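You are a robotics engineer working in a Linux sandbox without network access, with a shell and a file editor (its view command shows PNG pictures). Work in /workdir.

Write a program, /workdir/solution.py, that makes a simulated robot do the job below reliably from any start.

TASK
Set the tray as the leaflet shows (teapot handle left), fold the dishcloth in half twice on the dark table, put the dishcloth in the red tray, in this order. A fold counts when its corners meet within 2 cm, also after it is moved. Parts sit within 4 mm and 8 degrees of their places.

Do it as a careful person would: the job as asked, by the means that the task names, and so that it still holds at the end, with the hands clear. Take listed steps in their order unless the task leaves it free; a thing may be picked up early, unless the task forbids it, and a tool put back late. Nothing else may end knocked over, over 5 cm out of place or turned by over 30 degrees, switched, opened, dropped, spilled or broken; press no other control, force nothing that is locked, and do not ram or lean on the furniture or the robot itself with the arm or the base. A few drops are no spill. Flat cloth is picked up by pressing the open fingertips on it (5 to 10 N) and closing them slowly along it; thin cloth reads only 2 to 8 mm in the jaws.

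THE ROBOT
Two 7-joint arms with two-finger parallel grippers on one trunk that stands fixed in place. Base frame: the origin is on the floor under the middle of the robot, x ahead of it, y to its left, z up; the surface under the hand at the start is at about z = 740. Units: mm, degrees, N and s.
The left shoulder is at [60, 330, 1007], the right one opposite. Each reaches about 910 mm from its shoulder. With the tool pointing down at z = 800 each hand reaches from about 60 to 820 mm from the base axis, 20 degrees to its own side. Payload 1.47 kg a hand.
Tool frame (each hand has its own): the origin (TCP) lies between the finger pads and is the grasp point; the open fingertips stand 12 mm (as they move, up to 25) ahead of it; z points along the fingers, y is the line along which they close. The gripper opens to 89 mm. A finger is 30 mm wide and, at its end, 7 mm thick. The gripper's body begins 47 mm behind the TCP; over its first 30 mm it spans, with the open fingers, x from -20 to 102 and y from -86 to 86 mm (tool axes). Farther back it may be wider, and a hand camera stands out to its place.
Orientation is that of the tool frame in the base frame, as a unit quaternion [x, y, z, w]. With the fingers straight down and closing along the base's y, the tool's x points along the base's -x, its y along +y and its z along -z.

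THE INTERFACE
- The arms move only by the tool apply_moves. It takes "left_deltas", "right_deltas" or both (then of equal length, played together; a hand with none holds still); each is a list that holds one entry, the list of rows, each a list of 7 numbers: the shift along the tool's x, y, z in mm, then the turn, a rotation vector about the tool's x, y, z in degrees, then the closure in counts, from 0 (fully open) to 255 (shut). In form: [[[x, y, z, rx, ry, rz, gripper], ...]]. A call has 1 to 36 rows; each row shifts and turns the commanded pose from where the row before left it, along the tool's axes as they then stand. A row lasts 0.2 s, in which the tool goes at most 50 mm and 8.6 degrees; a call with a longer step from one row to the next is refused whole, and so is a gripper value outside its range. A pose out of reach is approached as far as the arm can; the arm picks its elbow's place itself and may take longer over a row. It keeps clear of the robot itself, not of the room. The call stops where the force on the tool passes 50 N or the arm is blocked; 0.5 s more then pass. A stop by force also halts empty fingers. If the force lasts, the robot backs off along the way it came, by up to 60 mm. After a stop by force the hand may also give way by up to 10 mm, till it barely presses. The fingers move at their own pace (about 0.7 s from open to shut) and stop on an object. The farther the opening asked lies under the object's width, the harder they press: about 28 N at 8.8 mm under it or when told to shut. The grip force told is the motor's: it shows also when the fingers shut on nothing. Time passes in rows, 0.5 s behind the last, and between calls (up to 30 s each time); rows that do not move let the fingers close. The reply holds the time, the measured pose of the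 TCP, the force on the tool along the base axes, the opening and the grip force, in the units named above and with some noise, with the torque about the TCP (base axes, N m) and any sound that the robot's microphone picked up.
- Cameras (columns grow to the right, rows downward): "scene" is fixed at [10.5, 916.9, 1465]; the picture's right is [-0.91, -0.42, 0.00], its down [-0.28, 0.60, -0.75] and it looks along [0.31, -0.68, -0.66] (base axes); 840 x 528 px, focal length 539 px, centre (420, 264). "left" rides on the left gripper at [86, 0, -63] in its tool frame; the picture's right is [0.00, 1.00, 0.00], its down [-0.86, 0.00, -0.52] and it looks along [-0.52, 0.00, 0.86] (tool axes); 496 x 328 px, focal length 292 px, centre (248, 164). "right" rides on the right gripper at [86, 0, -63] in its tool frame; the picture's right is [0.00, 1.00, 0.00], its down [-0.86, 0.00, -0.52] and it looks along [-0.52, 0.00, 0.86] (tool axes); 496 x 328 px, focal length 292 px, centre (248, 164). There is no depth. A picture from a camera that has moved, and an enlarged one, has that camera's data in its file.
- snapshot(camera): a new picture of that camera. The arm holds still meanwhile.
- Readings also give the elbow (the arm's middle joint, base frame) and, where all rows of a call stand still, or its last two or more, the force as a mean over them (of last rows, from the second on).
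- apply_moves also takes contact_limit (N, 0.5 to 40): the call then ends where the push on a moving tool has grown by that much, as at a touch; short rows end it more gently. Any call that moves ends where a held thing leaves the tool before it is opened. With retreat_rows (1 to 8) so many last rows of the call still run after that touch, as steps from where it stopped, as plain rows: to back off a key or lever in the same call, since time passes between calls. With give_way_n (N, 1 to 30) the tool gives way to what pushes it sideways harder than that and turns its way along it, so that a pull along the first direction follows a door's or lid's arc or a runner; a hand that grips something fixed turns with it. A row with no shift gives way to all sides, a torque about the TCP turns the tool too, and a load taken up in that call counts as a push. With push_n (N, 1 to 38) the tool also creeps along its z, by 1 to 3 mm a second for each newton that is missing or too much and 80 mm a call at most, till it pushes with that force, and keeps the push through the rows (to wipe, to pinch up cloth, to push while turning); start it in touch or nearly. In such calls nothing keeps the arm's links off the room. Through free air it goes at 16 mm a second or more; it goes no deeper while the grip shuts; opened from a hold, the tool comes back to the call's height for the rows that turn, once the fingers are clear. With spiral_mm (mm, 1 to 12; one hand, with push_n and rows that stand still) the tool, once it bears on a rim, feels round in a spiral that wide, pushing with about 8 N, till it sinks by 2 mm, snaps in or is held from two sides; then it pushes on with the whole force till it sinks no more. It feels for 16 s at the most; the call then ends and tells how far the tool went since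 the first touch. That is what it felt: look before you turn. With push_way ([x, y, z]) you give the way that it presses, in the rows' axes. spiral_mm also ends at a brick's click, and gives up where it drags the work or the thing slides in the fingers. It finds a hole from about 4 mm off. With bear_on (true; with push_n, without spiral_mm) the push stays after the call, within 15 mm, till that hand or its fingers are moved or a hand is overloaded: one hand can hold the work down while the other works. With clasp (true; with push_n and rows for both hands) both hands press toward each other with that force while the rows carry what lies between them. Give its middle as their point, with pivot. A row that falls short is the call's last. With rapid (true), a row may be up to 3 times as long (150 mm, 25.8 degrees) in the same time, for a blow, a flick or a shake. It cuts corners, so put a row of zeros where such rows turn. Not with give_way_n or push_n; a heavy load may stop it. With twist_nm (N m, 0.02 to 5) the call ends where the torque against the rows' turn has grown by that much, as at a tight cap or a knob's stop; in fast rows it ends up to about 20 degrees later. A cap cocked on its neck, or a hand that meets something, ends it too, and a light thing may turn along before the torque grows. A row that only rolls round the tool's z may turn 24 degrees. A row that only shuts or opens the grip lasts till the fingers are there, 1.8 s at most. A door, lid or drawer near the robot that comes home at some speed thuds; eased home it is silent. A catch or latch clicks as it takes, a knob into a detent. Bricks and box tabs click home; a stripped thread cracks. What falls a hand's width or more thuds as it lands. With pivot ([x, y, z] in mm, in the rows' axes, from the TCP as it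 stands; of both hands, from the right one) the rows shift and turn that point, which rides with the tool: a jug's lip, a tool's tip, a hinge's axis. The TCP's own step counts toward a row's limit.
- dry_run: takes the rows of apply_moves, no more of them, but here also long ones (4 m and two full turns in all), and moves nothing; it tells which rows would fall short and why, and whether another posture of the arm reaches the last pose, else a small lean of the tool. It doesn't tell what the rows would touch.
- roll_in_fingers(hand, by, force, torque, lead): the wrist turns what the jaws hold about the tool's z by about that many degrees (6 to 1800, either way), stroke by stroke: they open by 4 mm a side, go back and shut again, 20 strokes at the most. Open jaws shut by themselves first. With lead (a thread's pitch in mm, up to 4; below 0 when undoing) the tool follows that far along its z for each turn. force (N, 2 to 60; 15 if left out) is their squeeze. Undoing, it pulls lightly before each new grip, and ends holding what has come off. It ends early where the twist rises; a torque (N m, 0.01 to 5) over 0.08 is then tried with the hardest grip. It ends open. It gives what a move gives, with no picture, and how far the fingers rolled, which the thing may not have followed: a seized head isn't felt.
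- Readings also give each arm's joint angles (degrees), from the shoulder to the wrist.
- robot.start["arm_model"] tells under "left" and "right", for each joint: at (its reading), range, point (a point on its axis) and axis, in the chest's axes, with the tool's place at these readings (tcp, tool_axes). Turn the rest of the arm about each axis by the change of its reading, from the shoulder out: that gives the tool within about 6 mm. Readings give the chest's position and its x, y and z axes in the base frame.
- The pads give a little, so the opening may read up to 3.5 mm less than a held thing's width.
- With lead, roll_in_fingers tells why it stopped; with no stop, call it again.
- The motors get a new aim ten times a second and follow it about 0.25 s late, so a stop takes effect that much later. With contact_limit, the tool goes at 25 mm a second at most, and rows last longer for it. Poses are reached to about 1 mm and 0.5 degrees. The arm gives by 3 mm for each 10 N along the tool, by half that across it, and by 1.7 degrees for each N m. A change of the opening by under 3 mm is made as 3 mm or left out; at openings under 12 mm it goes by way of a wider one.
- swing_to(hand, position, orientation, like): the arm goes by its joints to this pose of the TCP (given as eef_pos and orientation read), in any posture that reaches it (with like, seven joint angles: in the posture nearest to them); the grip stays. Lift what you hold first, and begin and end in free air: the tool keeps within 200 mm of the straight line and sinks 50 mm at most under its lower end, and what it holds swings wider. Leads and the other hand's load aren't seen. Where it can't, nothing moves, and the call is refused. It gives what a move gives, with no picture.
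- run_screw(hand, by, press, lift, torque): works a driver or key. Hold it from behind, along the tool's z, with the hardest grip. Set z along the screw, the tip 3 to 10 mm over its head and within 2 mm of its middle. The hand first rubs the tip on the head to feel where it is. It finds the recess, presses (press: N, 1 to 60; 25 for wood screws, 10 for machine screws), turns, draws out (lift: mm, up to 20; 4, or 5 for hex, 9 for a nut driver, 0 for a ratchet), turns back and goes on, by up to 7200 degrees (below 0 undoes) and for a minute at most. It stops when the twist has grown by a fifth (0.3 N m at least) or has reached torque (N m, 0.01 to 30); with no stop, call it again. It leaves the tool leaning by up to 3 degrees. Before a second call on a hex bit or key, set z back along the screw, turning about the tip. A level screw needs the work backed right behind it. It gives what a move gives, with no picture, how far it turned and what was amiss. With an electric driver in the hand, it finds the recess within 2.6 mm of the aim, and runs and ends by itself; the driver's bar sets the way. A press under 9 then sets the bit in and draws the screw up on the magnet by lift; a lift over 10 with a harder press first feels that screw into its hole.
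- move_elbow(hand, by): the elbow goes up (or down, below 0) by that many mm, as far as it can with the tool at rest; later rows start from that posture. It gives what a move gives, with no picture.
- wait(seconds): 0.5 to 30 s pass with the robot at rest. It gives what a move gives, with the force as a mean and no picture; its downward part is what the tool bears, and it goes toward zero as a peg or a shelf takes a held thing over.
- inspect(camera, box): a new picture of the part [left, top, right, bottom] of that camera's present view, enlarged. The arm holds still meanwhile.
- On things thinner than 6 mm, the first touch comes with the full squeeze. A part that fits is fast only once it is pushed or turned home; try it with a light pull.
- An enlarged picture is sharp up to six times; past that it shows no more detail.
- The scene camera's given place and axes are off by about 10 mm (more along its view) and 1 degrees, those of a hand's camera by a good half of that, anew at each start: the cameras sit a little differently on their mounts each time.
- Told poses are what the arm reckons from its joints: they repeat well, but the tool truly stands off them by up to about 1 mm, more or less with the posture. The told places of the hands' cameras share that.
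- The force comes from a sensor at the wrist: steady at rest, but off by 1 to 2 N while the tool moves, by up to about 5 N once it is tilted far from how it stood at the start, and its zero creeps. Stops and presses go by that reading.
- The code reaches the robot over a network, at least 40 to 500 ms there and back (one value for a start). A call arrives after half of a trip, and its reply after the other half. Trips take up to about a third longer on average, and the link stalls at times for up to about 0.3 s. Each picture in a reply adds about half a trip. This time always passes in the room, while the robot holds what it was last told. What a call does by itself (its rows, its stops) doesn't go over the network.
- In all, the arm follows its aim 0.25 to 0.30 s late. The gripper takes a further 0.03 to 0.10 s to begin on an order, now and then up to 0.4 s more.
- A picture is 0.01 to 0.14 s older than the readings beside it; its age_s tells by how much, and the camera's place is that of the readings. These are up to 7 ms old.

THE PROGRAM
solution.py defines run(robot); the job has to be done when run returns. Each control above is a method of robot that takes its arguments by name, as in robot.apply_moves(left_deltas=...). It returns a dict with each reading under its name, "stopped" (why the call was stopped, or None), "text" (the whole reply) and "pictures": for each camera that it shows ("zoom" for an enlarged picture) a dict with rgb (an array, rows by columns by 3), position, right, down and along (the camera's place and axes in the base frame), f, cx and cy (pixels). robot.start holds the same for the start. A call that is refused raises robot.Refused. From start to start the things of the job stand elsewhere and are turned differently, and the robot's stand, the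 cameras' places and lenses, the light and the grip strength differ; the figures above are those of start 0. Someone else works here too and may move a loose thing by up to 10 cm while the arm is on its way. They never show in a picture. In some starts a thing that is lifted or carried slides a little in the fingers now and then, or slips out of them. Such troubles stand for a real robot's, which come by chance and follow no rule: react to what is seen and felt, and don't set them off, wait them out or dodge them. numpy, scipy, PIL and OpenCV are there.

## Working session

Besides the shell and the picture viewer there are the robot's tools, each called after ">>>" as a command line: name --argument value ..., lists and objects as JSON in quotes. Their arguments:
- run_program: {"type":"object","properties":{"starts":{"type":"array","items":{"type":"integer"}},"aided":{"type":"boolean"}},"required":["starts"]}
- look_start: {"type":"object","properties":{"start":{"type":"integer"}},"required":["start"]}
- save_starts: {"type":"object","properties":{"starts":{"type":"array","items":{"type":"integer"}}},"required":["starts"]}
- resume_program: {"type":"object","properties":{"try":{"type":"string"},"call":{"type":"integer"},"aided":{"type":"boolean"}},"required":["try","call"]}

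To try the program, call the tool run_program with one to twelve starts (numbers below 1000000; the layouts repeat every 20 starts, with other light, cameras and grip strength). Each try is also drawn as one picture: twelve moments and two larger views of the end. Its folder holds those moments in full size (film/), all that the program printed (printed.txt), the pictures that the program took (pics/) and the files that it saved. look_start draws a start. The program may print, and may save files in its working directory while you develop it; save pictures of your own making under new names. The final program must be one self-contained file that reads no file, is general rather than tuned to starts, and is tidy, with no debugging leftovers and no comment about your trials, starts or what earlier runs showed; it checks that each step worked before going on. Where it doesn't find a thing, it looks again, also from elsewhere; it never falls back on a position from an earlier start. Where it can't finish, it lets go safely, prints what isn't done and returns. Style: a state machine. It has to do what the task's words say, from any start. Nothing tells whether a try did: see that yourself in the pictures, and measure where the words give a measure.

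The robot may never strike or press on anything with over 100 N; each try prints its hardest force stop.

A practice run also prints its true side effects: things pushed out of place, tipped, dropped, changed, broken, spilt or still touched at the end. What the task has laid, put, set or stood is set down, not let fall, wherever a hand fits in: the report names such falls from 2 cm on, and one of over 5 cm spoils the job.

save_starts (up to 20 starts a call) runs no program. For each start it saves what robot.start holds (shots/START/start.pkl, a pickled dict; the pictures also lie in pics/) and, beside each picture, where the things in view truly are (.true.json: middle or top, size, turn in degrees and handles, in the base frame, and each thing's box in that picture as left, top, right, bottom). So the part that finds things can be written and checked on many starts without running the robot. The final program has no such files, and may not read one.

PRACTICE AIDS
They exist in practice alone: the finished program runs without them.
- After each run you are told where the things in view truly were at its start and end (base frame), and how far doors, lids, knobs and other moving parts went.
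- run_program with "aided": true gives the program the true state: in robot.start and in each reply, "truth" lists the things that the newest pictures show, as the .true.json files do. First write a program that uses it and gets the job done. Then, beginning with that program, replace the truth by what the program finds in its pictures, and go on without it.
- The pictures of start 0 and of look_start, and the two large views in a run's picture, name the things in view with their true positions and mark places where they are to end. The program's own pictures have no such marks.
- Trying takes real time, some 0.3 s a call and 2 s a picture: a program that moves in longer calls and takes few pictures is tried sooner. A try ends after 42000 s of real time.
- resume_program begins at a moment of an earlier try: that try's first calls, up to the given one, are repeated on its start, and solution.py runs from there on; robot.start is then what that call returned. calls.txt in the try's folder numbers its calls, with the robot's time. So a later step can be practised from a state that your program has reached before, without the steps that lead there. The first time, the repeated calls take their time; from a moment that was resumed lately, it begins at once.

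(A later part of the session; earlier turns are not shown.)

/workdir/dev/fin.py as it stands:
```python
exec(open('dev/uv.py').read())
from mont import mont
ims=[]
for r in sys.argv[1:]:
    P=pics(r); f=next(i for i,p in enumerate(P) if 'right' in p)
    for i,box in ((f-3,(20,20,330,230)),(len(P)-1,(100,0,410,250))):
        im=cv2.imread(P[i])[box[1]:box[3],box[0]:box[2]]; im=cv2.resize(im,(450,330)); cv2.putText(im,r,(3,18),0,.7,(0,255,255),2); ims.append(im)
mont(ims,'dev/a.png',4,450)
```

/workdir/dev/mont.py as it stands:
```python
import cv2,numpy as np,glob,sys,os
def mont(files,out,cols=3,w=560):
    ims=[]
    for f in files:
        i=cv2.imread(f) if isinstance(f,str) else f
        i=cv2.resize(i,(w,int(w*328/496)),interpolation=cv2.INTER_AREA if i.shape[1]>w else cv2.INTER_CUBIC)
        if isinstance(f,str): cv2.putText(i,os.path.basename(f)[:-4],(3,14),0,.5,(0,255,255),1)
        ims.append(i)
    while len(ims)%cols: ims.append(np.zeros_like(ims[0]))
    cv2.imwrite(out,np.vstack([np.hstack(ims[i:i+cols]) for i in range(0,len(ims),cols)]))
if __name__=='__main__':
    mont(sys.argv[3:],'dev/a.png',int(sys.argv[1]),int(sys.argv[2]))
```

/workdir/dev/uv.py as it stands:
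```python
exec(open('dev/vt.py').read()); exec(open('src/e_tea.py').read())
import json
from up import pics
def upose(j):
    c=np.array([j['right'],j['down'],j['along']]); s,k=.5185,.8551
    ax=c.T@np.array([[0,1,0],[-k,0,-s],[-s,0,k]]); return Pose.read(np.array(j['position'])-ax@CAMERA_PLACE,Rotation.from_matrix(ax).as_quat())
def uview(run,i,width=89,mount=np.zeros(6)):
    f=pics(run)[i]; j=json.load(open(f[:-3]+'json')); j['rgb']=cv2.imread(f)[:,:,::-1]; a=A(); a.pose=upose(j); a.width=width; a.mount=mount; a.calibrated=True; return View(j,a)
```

>>> run_program --starts '[1300,1301,1307,1312,1313,1314,1317,1318,1319,1322,1325,1328]'

```text
start 1300: the program ran to its end; ended at 549 s after 305 calls; force stops 0; side effects: none; picture: runs/184_start1300/film.png
truly, at the start (base frame, mm): clay teapot middle [306.0, 307.0, 772.0], turned 4.0 degrees; tea strainer middle [249.0, 138.0, 758.0], turned 90.0 degrees; teapot lid middle [247.0, 55.0, 756.0], turned 78.0 degrees; green tea caddy middle [328.0, 167.0, 775.0], turned 87.0 degrees; caddy lid middle [338.0, 66.0, 750.0], turned 70.0 degrees; tasting cup middle [541.0, 436.0, 765.0], turned 134.0 degrees; tasting cup middle [256.0, 472.0, 765.0], turned -59.0 degrees; tasting cup middle [371.0, 447.0, 765.0], turned 74.0 degrees; tasting cup middle [432.0, 537.0, 765.0], turned -119.0 degrees; dishcloth middle [378.0, -134.0, 741.0], its own corners [[205.0, 13.0, 741.0], [200.0, -261.0, 741.0], [543.0, -273.0, 741.0], [548.0, 1.0, 742.0]], 100% lying open; dark table top [530.0, 0.0, 740.0], turned -90.0 degrees; towel basket top [400.0, -400.0, 745.0], turned -90.0 degrees; bamboo tea tray middle [485.0, 225.0, 748.0], turned -90.0 degrees; tea tray leaflet middle [755.0, 148.0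, 873.0], turned -90.0 degrees
truly, at the end (base frame, mm): clay teapot middle [532.0, 271.0, 780.0], turned 178.0 degrees; teapot lid middle [518.0, 245.0, 823.0], turned 138.0 degrees; green tea caddy middle [526.0, 137.0, 783.0], turned 77.0 degrees; caddy lid middle [526.0, 137.0, 814.0], turned 81.0 degrees; tasting cup middle [433.0, 194.0, 773.0], turned 14.0 degrees; tasting cup middle [434.0, 256.0, 773.0], turned 31.0 degrees; tasting cup middle [434.0, 130.0, 773.0], turned 24.0 degrees; tasting cup middle [433.0, 320.0, 773.0], turned -60.0 degrees; dishcloth middle [401.0, -400.0, 749.0], its own corners [[318.0, -329.0, 748.0], [322.0, -332.0, 755.0], [324.0, -340.0, 754.0], [326.0, -334.0, 746.0]], 27% lying open; dark table top [530.0, 0.0, 740.0], turned -90.0 degrees; towel basket top [400.0, -400.0, 745.0], turned -90.0 degrees; red tray middle [400.0, -400.0, 755.0], turned -90.0 degrees; bamboo tea tray middle [485.0, 225.0, 748.0], turned -90.0 degrees
Done.

start 1301: the program ran to its end; ended at 642 s after 339 calls; force stops 0; side effects: none; picture: runs/184_start1301/film.png
truly, at the start (base frame, mm): clay teapot middle [367.0, 294.0, 772.0], turned 1.0 degrees; tea strainer middle [361.0, 162.0, 758.0], turned 104.0 degrees; teapot lid middle [327.0, 77.0, 756.0], turned 90.0 degrees; green tea caddy middle [452.0, 164.0, 775.0], turned 94.0 degrees; caddy lid middle [431.0, 60.0, 750.0], turned 97.0 degrees; tasting cup middle [380.0, 542.0, 765.0], turned 46.0 degrees; tasting cup middle [772.0, 397.0, 765.0], turned 54.0 degrees; tasting cup middle [527.0, 416.0, 765.0], turned 47.0 degrees; tasting cup middle [376.0, 451.0, 765.0], turned -14.0 degrees; dishcloth middle [466.0, -130.0, 741.0], its own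 corners [[286.0, 7.0, 741.0], [295.0, -266.0, 741.0], [638.0, -261.0, 741.0], [629.0, 12.0, 742.0]], 100% lying open; dark table top [630.0, 0.0, 740.0], turned -90.0 degrees; towel basket top [500.0, -400.0, 745.0], turned -90.0 degrees; red tray middle [500.0, -400.0, 755.0], turned -90.0 degrees; bamboo tea tray middle [585.0, 225.0, 748.0], turned -90.0 degrees
truly, at the end (base frame, mm): clay teapot middle [632.0, 271.0, 780.0], turned 177.0 degrees; teapot lid middle [620.0, 245.0, 823.0], turned 125.0 degrees; green tea caddy middle [625.0, 137.0, 783.0], turned 75.0 degrees; caddy lid middle [626.0, 137.0, 814.0], turned 117.0 degrees; tasting cup middle [533.0, 321.0, 773.0], turned 106.0 degrees; tasting cup middle [533.0, 257.0, 773.0], turned 53.0 degrees; tasting cup middle [533.0, 129.0, 773.0], turned 17.0 degrees; tasting cup middle [533.0, 193.0, 773.0], turned -129.0 degrees; dishcloth middle [501.0, -403.0, 749.0], its own corners [[417.0, -331.0, 748.0], [425.0, -334.0, 753.0], [425.0, -344.0, 753.0], [427.0, -335.0, 746.0]], 27% lying open; dark table top [630.0, 0.0, 740.0], turned -90.0 degrees; towel basket top [500.0, -400.0, 745.0], turned -90.0 degrees; red tray middle [500.0, -400.0, 755.0], turned -90.0 degrees; bamboo tea tray middle [585.0, 225.0, 748.0], turned -90.0 degrees
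take_stack: the fingers did not get all plies of the folded dishcloth
Done.

start 1307: the program ran to its end; ended at 569 s after 301 calls; force stops 0; side effects: none; picture: runs/184_start1307/film.png
truly, at the start (base frame, mm): clay teapot middle [389.0, 343.0, 772.0], turned -6.0 degrees; tea strainer middle [338.0, 209.0, 758.0], turned 98.0 degrees; teapot lid middle [331.0, 126.0, 756.0], turned 94.0 degrees; green tea caddy middle [435.0, 199.0, 775.0], turned 83.0 degrees; caddy lid middle [452.0, 122.0, 750.0], turned 83.0 degrees; tasting cup middle [645.0, 489.0, 765.0], turned 62.0 degrees; tasting cup middle [624.0, 588.0, 765.0], turned 146.0 degrees; tasting cup middle [429.0, 483.0, 765.0], turned -67.0 degrees; tasting cup middle [451.0, 575.0, 765.0], turned -150.0 degrees; dishcloth middle [532.0, -86.0, 741.0], its own corners [[365.0, 67.0, 741.0], [349.0, -206.0, 741.0], [691.0, -232.0, 741.0], [707.0, 41.0, 742.0]], 100% lying open; dark table top [630.0, 50.0, 740.0], turned -90.0 degrees; towel basket top [500.0, -350.0, 745.0], turned -90.0 degrees; bamboo tea tray middle [585.0, 275.0, 748.0], turned -90.0 degrees; red tray middle [500.0, -350.0, 755.0], turned -90.0 degrees
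truly, at the end (base frame, mm): clay teapot middle [631.0, 321.0, 780.0], turned -179.0 degrees; teapot lid middle [619.0, 295.0, 823.0], turned -165.0 degrees; green tea caddy middle [625.0, 186.0, 783.0], turned 63.0 degrees; caddy lid middle [625.0, 186.0, 814.0], turned 83.0 degrees; tasting cup middle [533.0, 243.0, 773.0], turned -88.0 degrees; tasting cup middle [532.0, 371.0, 773.0], turned -143.0 degrees; tasting cup middle [533.0, 178.0, 773.0], turned -107.0 degrees; tasting cup middle [533.0, 307.0, 773.0], turned 130.0 degrees; dishcloth middle [504.0, -352.0, 749.0], its own corners [[423.0, -278.0, 748.0], [432.0, -281.0, 754.0], [426.0, -291.0, 755.0], [432.0, -282.0, 746.0]], 27% lying open; dark table top [630.0, 50.0, 740.0], turned -90.0 degrees; towel basket top [500.0, -350.0, 745.0], turned -90.0 degrees; red tray middle [500.0, -350.0, 755.0], turned -90.0 degrees; bamboo tea tray middle [585.0, 275.0, 748.0], turned -90.0 degrees
Done.

start 1312: the program ran to its end; ended at 714 s after 371 calls; force stops 0; side effects: none; picture: runs/184_start1312/film.png
truly, at the start (base frame, mm): clay teapot middle [309.0, 373.0, 772.0], turned -1.0 degrees; tea strainer middle [246.0, 188.0, 758.0], turned 69.0 degrees; teapot lid middle [267.0, 101.0, 756.0], turned 89.0 degrees; green tea caddy middle [342.0, 191.0, 775.0], turned 100.0 degrees; caddy lid middle [350.0, 109.0, 750.0], turned 85.0 degrees; tasting cup middle [265.0, 505.0, 765.0], turned 41.0 degrees; tasting cup middle [435.0, 468.0, 765.0], turned 103.0 degrees; tasting cup middle [454.0, 573.0, 765.0], turned -117.0 degrees; tasting cup middle [639.0, 484.0, 765.0], turned 52.0 degrees; dishcloth middle [370.0, -80.0, 741.0], its own corners [[199.0, 68.0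, 741.0], [191.0, -205.0, 741.0], [533.0, -221.0, 741.0], [541.0, 53.0, 742.0]], 100% lying open; dark table top [530.0, 50.0, 740.0], turned -90.0 degrees; towel basket top [400.0, -350.0, 745.0], turned -90.0 degrees; bamboo tea tray middle [485.0, 275.0, 748.0], turned -90.0 degrees; tea tray leaflet middle [752.0, 202.0, 873.0], turned -87.0 degrees
truly, at the end (base frame, mm): clay teapot middle [531.0, 322.0, 780.0], turned -179.0 degrees; teapot lid middle [521.0, 297.0, 823.0], turned 173.0 degrees; green tea caddy middle [526.0, 188.0, 783.0], turned 72.0 degrees; caddy lid middle [526.0, 188.0, 814.0], turned 77.0 degrees; tasting cup middle [433.0, 244.0, 773.0], turned -100.0 degrees; tasting cup middle [433.0, 180.0, 773.0], turned 62.0 degrees; tasting cup middle [434.0, 308.0, 773.0], turned -17.0 degrees; tasting cup middle [433.0, 371.0, 773.0], turned 52.0 degrees; dishcloth middle [402.0, -352.0, 749.0], its own corners [[324.0, -281.0, 748.0], [320.0, -286.0, 752.0], [320.0, -297.0, 752.0], [329.0, -289.0, 746.0]], 28% lying open; dark table top [530.0, 50.0, 740.0], turned -90.0 degrees; towel basket top [400.0, -350.0, 745.0], turned -90.0 degrees; bamboo tea tray middle [485.0, 275.0, 748.0], turned -90.0 degrees; red tray middle [400.0, -350.0, 755.0], turned -90.0 degrees; tea tray leaflet middle [752.0, 202.0, 873.0], turned -87.0 degrees
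grip: the caddy does not stand where it was sought
Done.

start 1313: the program ran to its end; ended at 608 s after 314 calls; force stops 0; side effects: none; picture: runs/184_start1313/film.png
truly, at the start (base frame, mm): clay teapot middle [390.0, 189.0, 772.0], turned 8.0 degrees; tea strainer middle [340.0, 51.0, 758.0], turned 86.0 degrees; teapot lid middle [352.0, -31.0, 756.0], turned 77.0 degrees; green tea caddy middle [459.0, 329.0, 775.0], turned 45.0 degrees; caddy lid middle [443.0, -57.0, 750.0], turned 99.0 degrees; tasting cup middle [448.0, 44.0, 765.0], turned -40.0 degrees; tasting cup middle [720.0, 437.0, 765.0], turned 57.0 degrees; tasting cup middle [565.0, 303.0, 765.0], turned 85.0 degrees; tasting cup middle [360.0, 340.0, 765.0], turned -176.0 degrees; dishcloth middle [511.0, -225.0, 741.0], its own corners [[339.0, -79.0, 741.0], [333.0, -352.0, 741.0], [676.0, -365.0, 741.0], [681.0, -92.0, 742.0]], 100% lying open; dark table top [630.0, -100.0, 740.0], turned -90.0 degrees; towel basket top [500.0, -500.0, 745.0], turned -90.0 degrees; red tray middle [500.0, -500.0, 755.0], turned -90.0 degrees; bamboo tea tray middle [585.0, 125.0, 748.0], turned -90.0 degrees
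truly, at the end (base frame, mm): clay teapot middle [633.0, 172.0, 780.0], turned 178.0 degrees; teapot lid middle [621.0, 147.0, 823.0], turned 118.0 degrees; green tea caddy middle [626.0, 37.0, 783.0], turned -14.0 degrees; caddy lid middle [627.0, 37.0, 814.0], turned 130.0 degrees; tasting cup middle [534.0, 30.0, 773.0], turned -30.0 degrees; tasting cup middle [534.0, 221.0, 773.0], turned 137.0 degrees; tasting cup middle [534.0, 94.0, 773.0], turned -16.0 degrees; tasting cup middle [533.0, 158.0, 773.0], turned 133.0 degrees; dishcloth middle [500.0, -501.0, 749.0], its own corners [[414.0, -432.0, 748.0], [419.0, -436.0, 755.0], [420.0, -446.0, 756.0], [424.0, -438.0, 746.0]], 28% lying open; dark table top [630.0, -100.0, 740.0], turned -90.0 degrees; towel basket top [500.0, -500.0, 745.0], turned -90.0 degrees; red tray middle [500.0, -500.0, 755.0], turned -90.0 degrees; red end cap middle [500.0, 685.0, 753.0], turned 90.0 degrees; orange offer flag middle [580.0, 700.0, 773.0], turned -90.0 degrees; red end cap middle [500.0, 740.0, 753.0], turned 90.0 degrees; bamboo tea tray middle [585.0, 125.0, 748.0], turned -90.0 degrees
Done.

start 1314: the program ran to its end; ended at 634 s after 348 calls; force stops 0; side effects: none; picture: runs/184_start1314/film.png
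truly, at the start (base frame, mm): clay teapot middle [271.0, 303.0, 772.0], turned 4.0 degrees; tea strainer middle [247.0, 175.0, 758.0], turned 94.0 degrees; teapot lid middle [251.0, 66.0, 756.0], turned 104.0 degrees; green tea caddy middle [336.0, 170.0, 775.0], turned 93.0 degrees; caddy lid middle [352.0, 74.0, 750.0], turned 79.0 degrees; tasting cup middle [304.0, 458.0, 765.0], turned 5.0 degrees; tasting cup middle [396.0, 458.0, 765.0], turned 99.0 degrees; tasting cup middle [492.0, 535.0, 765.0], turned 172.0 degrees; tasting cup middle [624.0, 448.0, 765.0], turned 69.0 degrees; dishcloth middle [389.0, -140.0, 741.0], its own corners [[216.0, 5.0, 741.0], [211.0, -268.0, 741.0], [554.0, -279.0, 741.0], [559.0, -6.0, 742.0]], 100% lying open; dark table top [530.0, 0.0, 740.0], turned -90.0 degrees; bamboo tea tray middle [485.0, 225.0, 748.0], turned -90.0 degrees; tea tray leaflet middle [719.0, 122.0, 873.0], turned -100.0 degrees; red tray middle [400.0, -400.0, 755.0], turned -90.0 degrees
truly, at the end (base frame, mm): clay teapot middle [531.0, 272.0, 780.0], turned 179.0 degrees; teapot lid middle [519.0, 245.0, 823.0], turned 175.0 degrees; green tea caddy middle [526.0, 137.0, 783.0], turned 76.0 degrees; caddy lid middle [526.0, 137.0, 814.0], turned 68.0 degrees; tasting cup middle [433.0, 194.0, 773.0], turned -125.0 degrees; tasting cup middle [432.0, 129.0, 773.0], turned 49.0 degrees; tasting cup middle [433.0, 320.0, 773.0], turned -127.0 degrees; tasting cup middle [433.0, 257.0, 773.0], turned 179.0 degrees; dishcloth middle [401.0, -399.0, 749.0], its own corners [[317.0, -327.0, 748.0], [321.0, -330.0, 755.0], [324.0, -338.0, 755.0], [327.0, -333.0, 746.0]], 27% lying open; dark table top [530.0, 0.0, 740.0], turned -90.0 degrees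; towel basket top [400.0, -400.0, 745.0], turned -90.0 degrees; red tray middle [400.0, -400.0, 755.0], turned -90.0 degrees; bamboo tea tray middle [485.0, 225.0, 748.0], turned -90.0 degrees
grip: the caddy does not stand where it was sought
Done.

start 1317: the program ran to its end; ended at 1163 s after 642 calls; force stops 0; side effects: none; picture: runs/184_start1317/film.png
truly, at the start (base frame, mm): clay teapot middle [321.0, 373.0, 772.0], turned 178.0 degrees; tea strainer middle [252.0, 240.0, 758.0], turned 30.0 degrees; teapot lid middle [259.0, 61.0, 756.0], turned 88.0 degrees; green tea caddy middle [300.0, 145.0, 775.0], turned 61.0 degrees; caddy lid middle [342.0, 68.0, 750.0], turned 90.0 degrees; tasting cup middle [366.0, 505.0, 765.0], turned -35.0 degrees; tasting cup middle [478.0, 514.0, 765.0], turned -155.0 degrees; tasting cup middle [460.0, 422.0, 765.0], turned -156.0 degrees; tasting cup middle [706.0, 375.0, 765.0], turned 77.0 degrees; dishcloth middle [437.0, -130.0, 741.0], its own corners [[260.0, 12.0, 741.0], [261.0, -261.0, 741.0], [605.0, -265.0, 741.0], [603.0, 9.0, 742.0]], 100% lying open; dark table top [530.0, 0.0, 740.0], turned -90.0 degrees; bamboo tea tray middle [485.0, 225.0, 748.0], turned -90.0 degrees; tea tray leaflet middle [718.0, 90.0, 873.0], turned -96.0 degrees; red tray middle [400.0, -400.0, 755.0], turned -90.0 degrees
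truly, at the end (base frame, mm): clay teapot middle [532.0, 271.0, 780.0], turned -179.0 degrees; teapot lid middle [520.0, 244.0, 823.0], turned 167.0 degrees; green tea caddy middle [525.0, 136.0, 783.0], turned 62.0 degrees; caddy lid middle [525.0, 136.0, 814.0], turned 104.0 degrees; tasting cup middle [433.0, 192.0, 773.0], turned -170.0 degrees; tasting cup middle [433.0, 256.0, 773.0], turned 113.0 degrees; tasting cup middle [433.0, 128.0, 773.0], turned 168.0 degrees; tasting cup middle [434.0, 321.0, 773.0], turned 67.0 degrees; dishcloth middle [399.0, -401.0, 749.0], its own corners [[313.0, -329.0, 748.0], [323.0, -330.0, 749.0], [327.0, -339.0, 755.0], [323.0, -337.0, 746.0]], 27% lying open; dark table top [530.0, 0.0, 740.0], turned -90.0 degrees; towel basket top [400.0, -400.0, 745.0], turned -90.0 degrees; red tray middle [400.0, -400.0, 755.0], turned -90.0 degrees; bamboo tea tray middle [485.0, 225.0, 748.0], turned -90.0 degrees
carry: a move did not get through (stopped in row 11 (left hand): the held thing left the tool; the commanded pose is now the measured one)
park: the teapot had to be stood on a free spot
set_down: the cup did not go into its place
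park: the cup had to be stood on a free spot
Done.

start 1318: the program ran to its end; ended at 615 s after 297 calls; force stops 0; side effects: none; picture: runs/184_start1318/film.png
truly, at the start (base frame, mm): clay teapot middle [393.0, 223.0, 772.0], turned -93.0 degrees; tea strainer middle [355.0, 73.0, 758.0], turned 76.0 degrees; teapot lid middle [366.0, -45.0, 756.0], turned 94.0 degrees; green tea caddy middle [455.0, 119.0, 775.0], turned 0.0 degrees; caddy lid middle [442.0, -32.0, 750.0], turned 90.0 degrees; tasting cup middle [500.0, 327.0, 765.0], turned 2.0 degrees; tasting cup middle [337.0, 438.0, 765.0], turned -24.0 degrees; tasting cup middle [567.0, 440.0, 765.0], turned 68.0 degrees; tasting cup middle [484.0, 415.0, 765.0], turned -104.0 degrees; dishcloth middle [469.0, -234.0, 741.0], its own corners [[301.0, -83.0, 741.0], [287.0, -356.0, 741.0], [630.0, -379.0, 741.0], [643.0, -105.0, 742.0]], 100% lying open; dark table top [630.0, -100.0, 740.0], turned -90.0 degrees; towel basket top [500.0, -500.0, 745.0], turned -90.0 degrees; bamboo tea tray middle [585.0, 125.0, 748.0], turned -90.0 degrees; red tray middle [500.0, -500.0, 755.0], turned -90.0 degrees
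truly, at the end (base frame, mm): clay teapot middle [630.0, 172.0, 780.0], turned -178.0 degrees; teapot lid middle [620.0, 144.0, 823.0], turned 124.0 degrees; green tea caddy middle [625.0, 37.0, 783.0], turned -10.0 degrees; caddy lid middle [625.0, 37.0, 814.0], turned 92.0 degrees; tasting cup middle [532.0, 29.0, 773.0], turned -38.0 degrees; tasting cup middle [534.0, 221.0, 773.0], turned 76.0 degrees; tasting cup middle [533.0, 157.0, 773.0], turned 8.0 degrees; tasting cup middle [533.0, 93.0, 773.0], turned 150.0 degrees; dishcloth middle [497.0, -504.0, 749.0], its own corners [[413.0, -437.0, 748.0], [414.0, -440.0, 754.0], [415.0, -452.0, 754.0], [421.0, -442.0, 746.0]], 27% lying open; dark table top [630.0, -100.0, 740.0], turned -90.0 degrees; towel basket top [500.0, -500.0, 745.0], turned -90.0 degrees; red tray middle [500.0, -500.0, 755.0], turned -90.0 degrees; red end cap middle [500.0, 685.0, 753.0], turned 90.0 degrees; orange offer flag middle [580.0, 700.0, 773.0], turned -90.0 degrees; bamboo tea tray middle [585.0, 125.0, 748.0], turned -90.0 degrees
Done.

start 1319: the program ran to its end; ended at 560 s after 297 calls; force stops 0; side effects: none; picture: runs/184_start1319/film.png
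truly, at the start (base frame, mm): clay teapot middle [387.0, 286.0, 772.0], turned 165.0 degrees; tea strainer middle [362.0, 157.0, 758.0], turned 91.0 degrees; teapot lid middle [331.0, 69.0, 756.0], turned 98.0 degrees; green tea caddy middle [448.0, 158.0, 775.0], turned 94.0 degrees; caddy lid middle [415.0, 41.0, 750.0], turned -2.0 degrees; tasting cup middle [335.0, 411.0, 765.0], turned 88.0 degrees; tasting cup middle [352.0, 527.0, 765.0], turned -109.0 degrees; tasting cup middle [557.0, 455.0, 765.0], turned -63.0 degrees; tasting cup middle [702.0, 424.0, 765.0], turned -118.0 degrees; dishcloth middle [489.0, -125.0, 741.0], its own corners [[316.0, 20.0, 741.0], [311.0, -253.0, 741.0], [654.0, -264.0, 741.0], [659.0, 9.0, 742.0]], 100% lying open; dark table top [630.0, 0.0, 740.0], turned -90.0 degrees; towel basket top [500.0, -400.0, 745.0], turned -90.0 degrees; bamboo tea tray middle [585.0, 225.0, 748.0], turned -90.0 degrees; tea tray leaflet middle [831.0, 120.0, 873.0], turned -86.0 degrees; red tray middle [500.0, -400.0, 755.0], turned -90.0 degrees
truly, at the end (base frame, mm): clay teapot middle [631.0, 272.0, 780.0], turned -179.0 degrees; teapot lid middle [620.0, 244.0, 823.0], turned 128.0 degrees; green tea caddy middle [626.0, 137.0, 783.0], turned 73.0 degrees; tasting cup middle [532.0, 257.0, 773.0], turned -161.0 degrees; tasting cup middle [533.0, 322.0, 773.0], turned -48.0 degrees; tasting cup middle [534.0, 129.0, 773.0], turned -94.0 degrees; tasting cup middle [533.0, 193.0, 773.0], turned 112.0 degrees; dishcloth middle [500.0, -401.0, 750.0], its own corners [[413.0, -333.0, 748.0], [425.0, -336.0, 751.0], [423.0, -343.0, 752.0], [420.0, -339.0, 746.0]], 28% lying open; dark table top [630.0, 0.0, 740.0], turned -90.0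 degrees; towel basket top [500.0, -400.0, 745.0], turned -90.0 degrees; red tray middle [500.0, -400.0, 755.0], turned -90.0 degrees; bamboo tea tray middle [585.0, 225.0, 748.0], turned -90.0 degrees
Done.

start 1322: the program ran to its end; ended at 779 s after 388 calls; force stops 0; side effects: none; picture: runs/184_start1322/film.png
truly, at the start (base frame, mm): clay teapot middle [375.0, 211.0, 772.0], turned -2.0 degrees; tea strainer middle [344.0, 62.0, 758.0], turned 84.0 degrees; teapot lid middle [353.0, -33.0, 756.0], turned 116.0 degrees; green tea caddy middle [441.0, 55.0, 775.0], turned 96.0 degrees; caddy lid middle [507.0, -53.0, 750.0], turned 87.0 degrees; tasting cup middle [590.0, 319.0, 765.0], turned 133.0 degrees; tasting cup middle [591.0, 432.0, 765.0], turned -9.0 degrees; tasting cup middle [502.0, 367.0, 765.0], turned 27.0 degrees; tasting cup middle [339.0, 375.0, 765.0], turned -117.0 degrees; dishcloth middle [491.0, -248.0, 741.0], its own corners [[317.0, -104.0, 741.0], [314.0, -377.0, 741.0], [657.0, -386.0, 741.0], [660.0, -112.0, 742.0]], 100% lying open; dark table top [630.0, -100.0, 740.0], turned -90.0 degrees; towel basket top [500.0, -500.0, 745.0], turned -90.0 degrees; bamboo tea tray middle [585.0, 125.0, 748.0], turned -90.0 degrees; red tray middle [500.0, -500.0, 755.0], turned -90.0 degrees; tea tray leaflet middle [826.0, 163.0, 873.0], turned -94.0 degrees
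truly, at the end (base frame, mm): clay teapot middle [632.0, 172.0, 780.0], turned 180.0 degrees; teapot lid middle [621.0, 144.0, 823.0], turned -179.0 degrees; green tea caddy middle [626.0, 38.0, 783.0], turned 96.0 degrees; caddy lid middle [627.0, 38.0, 814.0], turned 138.0 degrees; tasting cup middle [534.0, 29.0, 773.0], turned 102.0 degrees; tasting cup middle [533.0, 158.0, 773.0], turned -69.0 degrees; tasting cup middle [533.0, 93.0, 773.0], turned -73.0 degrees; tasting cup middle [532.0, 221.0, 773.0], turned -37.0 degrees; dishcloth middle [503.0, -505.0, 750.0], its own corners [[423.0, -434.0, 748.0], [432.0, -431.0, 752.0], [430.0, -448.0, 751.0], [429.0, -440.0, 746.0]], 28% lying open; dark table top [630.0, -100.0, 740.0], turned -90.0 degrees; towel basket top [500.0, -500.0, 745.0], turned -90.0 degrees; red tray middle [500.0, -500.0, 755.0], turned -90.0 degrees; bamboo tea tray middle [585.0, 125.0, 748.0], turned -90.0 degrees
carry: a move did not get through (stopped in row 9 (left hand): the held thing left the tool; the commanded pose is now the measured one)
take_stack: the fingers did not get all plies of the folded dishcloth
Done.

start 1325: the program ran to its end; ended at 898 s after 424 calls; force stops 0; side effects: none; picture: runs/184_start1325/film.png
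truly, at the start (base frame, mm): clay teapot middle [386.0, 216.0, 772.0], turned -7.0 degrees; tea strainer middle [338.0, 55.0, 758.0], turned 78.0 degrees; teapot lid middle [352.0, -30.0, 756.0], turned 93.0 degrees; green tea caddy middle [577.0, -61.0, 775.0], turned 97.0 degrees; caddy lid middle [438.0, 27.0, 750.0], turned 71.0 degrees; tasting cup middle [504.0, 313.0, 765.0], turned 44.0 degrees; tasting cup middle [345.0, 348.0, 765.0], turned 137.0 degrees; tasting cup middle [607.0, 304.0, 765.0], turned -170.0 degrees; tasting cup middle [635.0, 379.0, 765.0], turned -80.0 degrees; dishcloth middle [478.0, -239.0, 741.0], its own corners [[303.0, -96.0, 741.0], [302.0, -369.0, 741.0], [645.0, -376.0, 741.0], [646.0, -103.0, 742.0]], 100% lying open; dark table top [630.0, -100.0, 740.0], turned -90.0 degrees; towel basket top [500.0, -500.0, 745.0], turned -90.0 degrees; bamboo tea tray middle [585.0, 125.0, 748.0], turned -90.0 degrees
truly, at the end (base frame, mm): clay teapot middle [632.0, 171.0, 780.0], turned 179.0 degrees; teapot lid middle [621.0, 145.0, 823.0], turned 122.0 degrees; green tea caddy middle [625.0, 37.0, 783.0], turned 98.0 degrees; caddy lid middle [626.0, 37.0, 814.0], turned 71.0 degrees; tasting cup middle [533.0, 93.0, 773.0], turned -52.0 degrees; tasting cup middle [533.0, 222.0, 773.0], turned -133.0 degrees; tasting cup middle [533.0, 30.0, 773.0], turned 109.0 degrees; tasting cup middle [533.0, 157.0, 773.0], turned -130.0 degrees; dishcloth middle [504.0, -493.0, 750.0], its own corners [[412.0, -446.0, 747.0], [447.0, -406.0, 746.0], [448.0, -421.0, 748.0], [423.0, -445.0, 746.0]], 31% lying open; dark table top [630.0, -100.0, 740.0], turned -90.0 degrees; towel basket top [500.0, -500.0, 745.0], turned -90.0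 degrees; red tray middle [500.0, -500.0, 755.0], turned -90.0 degrees; red end cap middle [500.0, 685.0, 753.0], turned 90.0 degrees; orange offer flag middle [580.0, 700.0, 773.0], turned -90.0 degrees; bamboo tea tray middle [585.0, 125.0, 748.0], turned -90.0 degrees
take_stack: the fingers did not get all plies of the folded dishcloth
take_stack: the fingers did not get all plies of the folded dishcloth
take_stack: the fingers did not get all plies of the folded dishcloth
take_stack: the fingers did not get all plies of the folded dishcloth
take_stack: the fingers did not get all plies of the folded dishcloth
take_stack: the fingers did not get all plies of the folded dishcloth
Not done: the second fold's corners do not meet.

start 1328: the program ran to its end; ended at 750 s after 325 calls; force stops 0; side effects: none; picture: runs/184_start1328/film.png
truly, at the start (base frame, mm): clay teapot middle [324.0, 327.0, 772.0], turned -3.0 degrees; tea strainer middle [302.0, 192.0, 758.0], turned 75.0 degrees; teapot lid middle [299.0, 106.0, 756.0], turned 96.0 degrees; green tea caddy middle [401.0, 210.0, 775.0], turned 91.0 degrees; caddy lid middle [417.0, 93.0, 750.0], turned -84.0 degrees; tasting cup middle [323.0, 465.0, 765.0], turned 72.0 degrees; tasting cup middle [492.0, 542.0, 765.0], turned -27.0 degrees; tasting cup middle [629.0, 555.0, 765.0], turned 134.0 degrees; tasting cup middle [429.0, 456.0, 765.0], turned -8.0 degrees; dishcloth middle [425.0, -89.0, 741.0], its own corners [[251.0, 56.0, 741.0], [248.0, -217.0, 741.0], [591.0, -227.0, 741.0], [594.0, 47.0, 742.0]], 100% lying open; dark table top [580.0, 50.0, 740.0], turned -90.0 degrees; towel basket top [450.0, -350.0, 745.0], turned -90.0 degrees; bamboo tea tray middle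 [535.0, 275.0, 748.0], turned -90.0 degrees; tea tray leaflet middle [762.0, 263.0, 873.0], turned -84.0 degrees; red tray middle [450.0, -350.0, 755.0], turned -90.0 degrees
truly, at the end (base frame, mm): clay teapot middle [582.0, 321.0, 780.0], turned 178.0 degrees; teapot lid middle [570.0, 293.0, 823.0], turned 135.0 degrees; green tea caddy middle [576.0, 186.0, 783.0], turned 71.0 degrees; tasting cup middle [483.0, 243.0, 773.0], turned -67.0 degrees; tasting cup middle [483.0, 307.0, 773.0], turned 73.0 degrees; tasting cup middle [482.0, 371.0, 773.0], turned 134.0 degrees; tasting cup middle [483.0, 178.0, 773.0], turned -48.0 degrees; dishcloth middle [443.0, -354.0, 750.0], its own corners [[361.0, -288.0, 748.0], [357.0, -293.0, 752.0], [360.0, -305.0, 751.0], [370.0, -293.0, 746.0]], 27% lying open; towel basket top [450.0, -350.0, 745.0], turned -90.0 degrees; red tray middle [450.0, -350.0, 755.0], turned -90.0 degrees; bamboo tea tray middle [535.0, 275.0, 748.0], turned -90.0 degrees; tea tray leaflet middle [762.0, 263.0, 873.0], turned -84.0 degrees
take_stack: the fingers did not get all plies of the folded dishcloth
Done.
```

```bash
cd /workdir && md5sum solution.py && wc -l solution.py && ls | head -50 && python3 dev/fin.py 184_1319 184_1328 184_1325
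```

```text
e050231107ea054156e48fadaf502fa2  solution.py
2107 solution.py
dev
pics
runs
shots
solution.py
src
src_v101
src_v132
src_v145
src_v164
src_v165
src_v175
src_v183
src_v92
start0
```

```bash
cd /workdir && cat dev/fin.py; cat dev/up.py; ls -d */184* 2>/dev/null | head -20
```

```text
exec(open('dev/uv.py').read())
from mont import mont
ims=[]
for r in sys.argv[1:]:
    P=pics(r); f=next(i for i,p in enumerate(P) if 'right' in p)
    for i,box in ((f-3,(20,20,330,230)),(len(P)-1,(100,0,410,250))):
        im=cv2.imread(P[i])[box[1]:box[3],box[0]:box[2]]; im=cv2.resize(im,(450,330)); cv2.putText(im,r,(3,18),0,.7,(0,255,255),2); ims.append(im)
mont(ims,'dev/a.png',4,450)
import sys,glob,cv2,json,numpy as np; sys.path.insert(0,'dev')
from mont import mont
def pics(run): return [p for p in sorted(glob.glob("runs/"+run.replace("_","_start")+"/pics/*.png")) if "/000_" not in p]
if __name__=='__main__':
    P=pics(sys.argv[1]); ims=[]
    for i in eval(sys.argv[4]):
        im=cv2.imread(P[i]); cv2.putText(im,f"{i} {P[i].split('/')[-1][:-4]}",(3,18),0,.7,(0,255,255),2); ims.append(im)
    mont(ims,'dev/a.png',int(sys.argv[2]),int(sys.argv[3]))
runs/184_start1300
runs/184_start1301
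runs/184_start1307
runs/184_start1312
runs/184_start1313
runs/184_start1314
runs/184_start1317
runs/184_start1318
runs/184_start1319
runs/184_start1322
runs/184_start1325
runs/184_start1328
```

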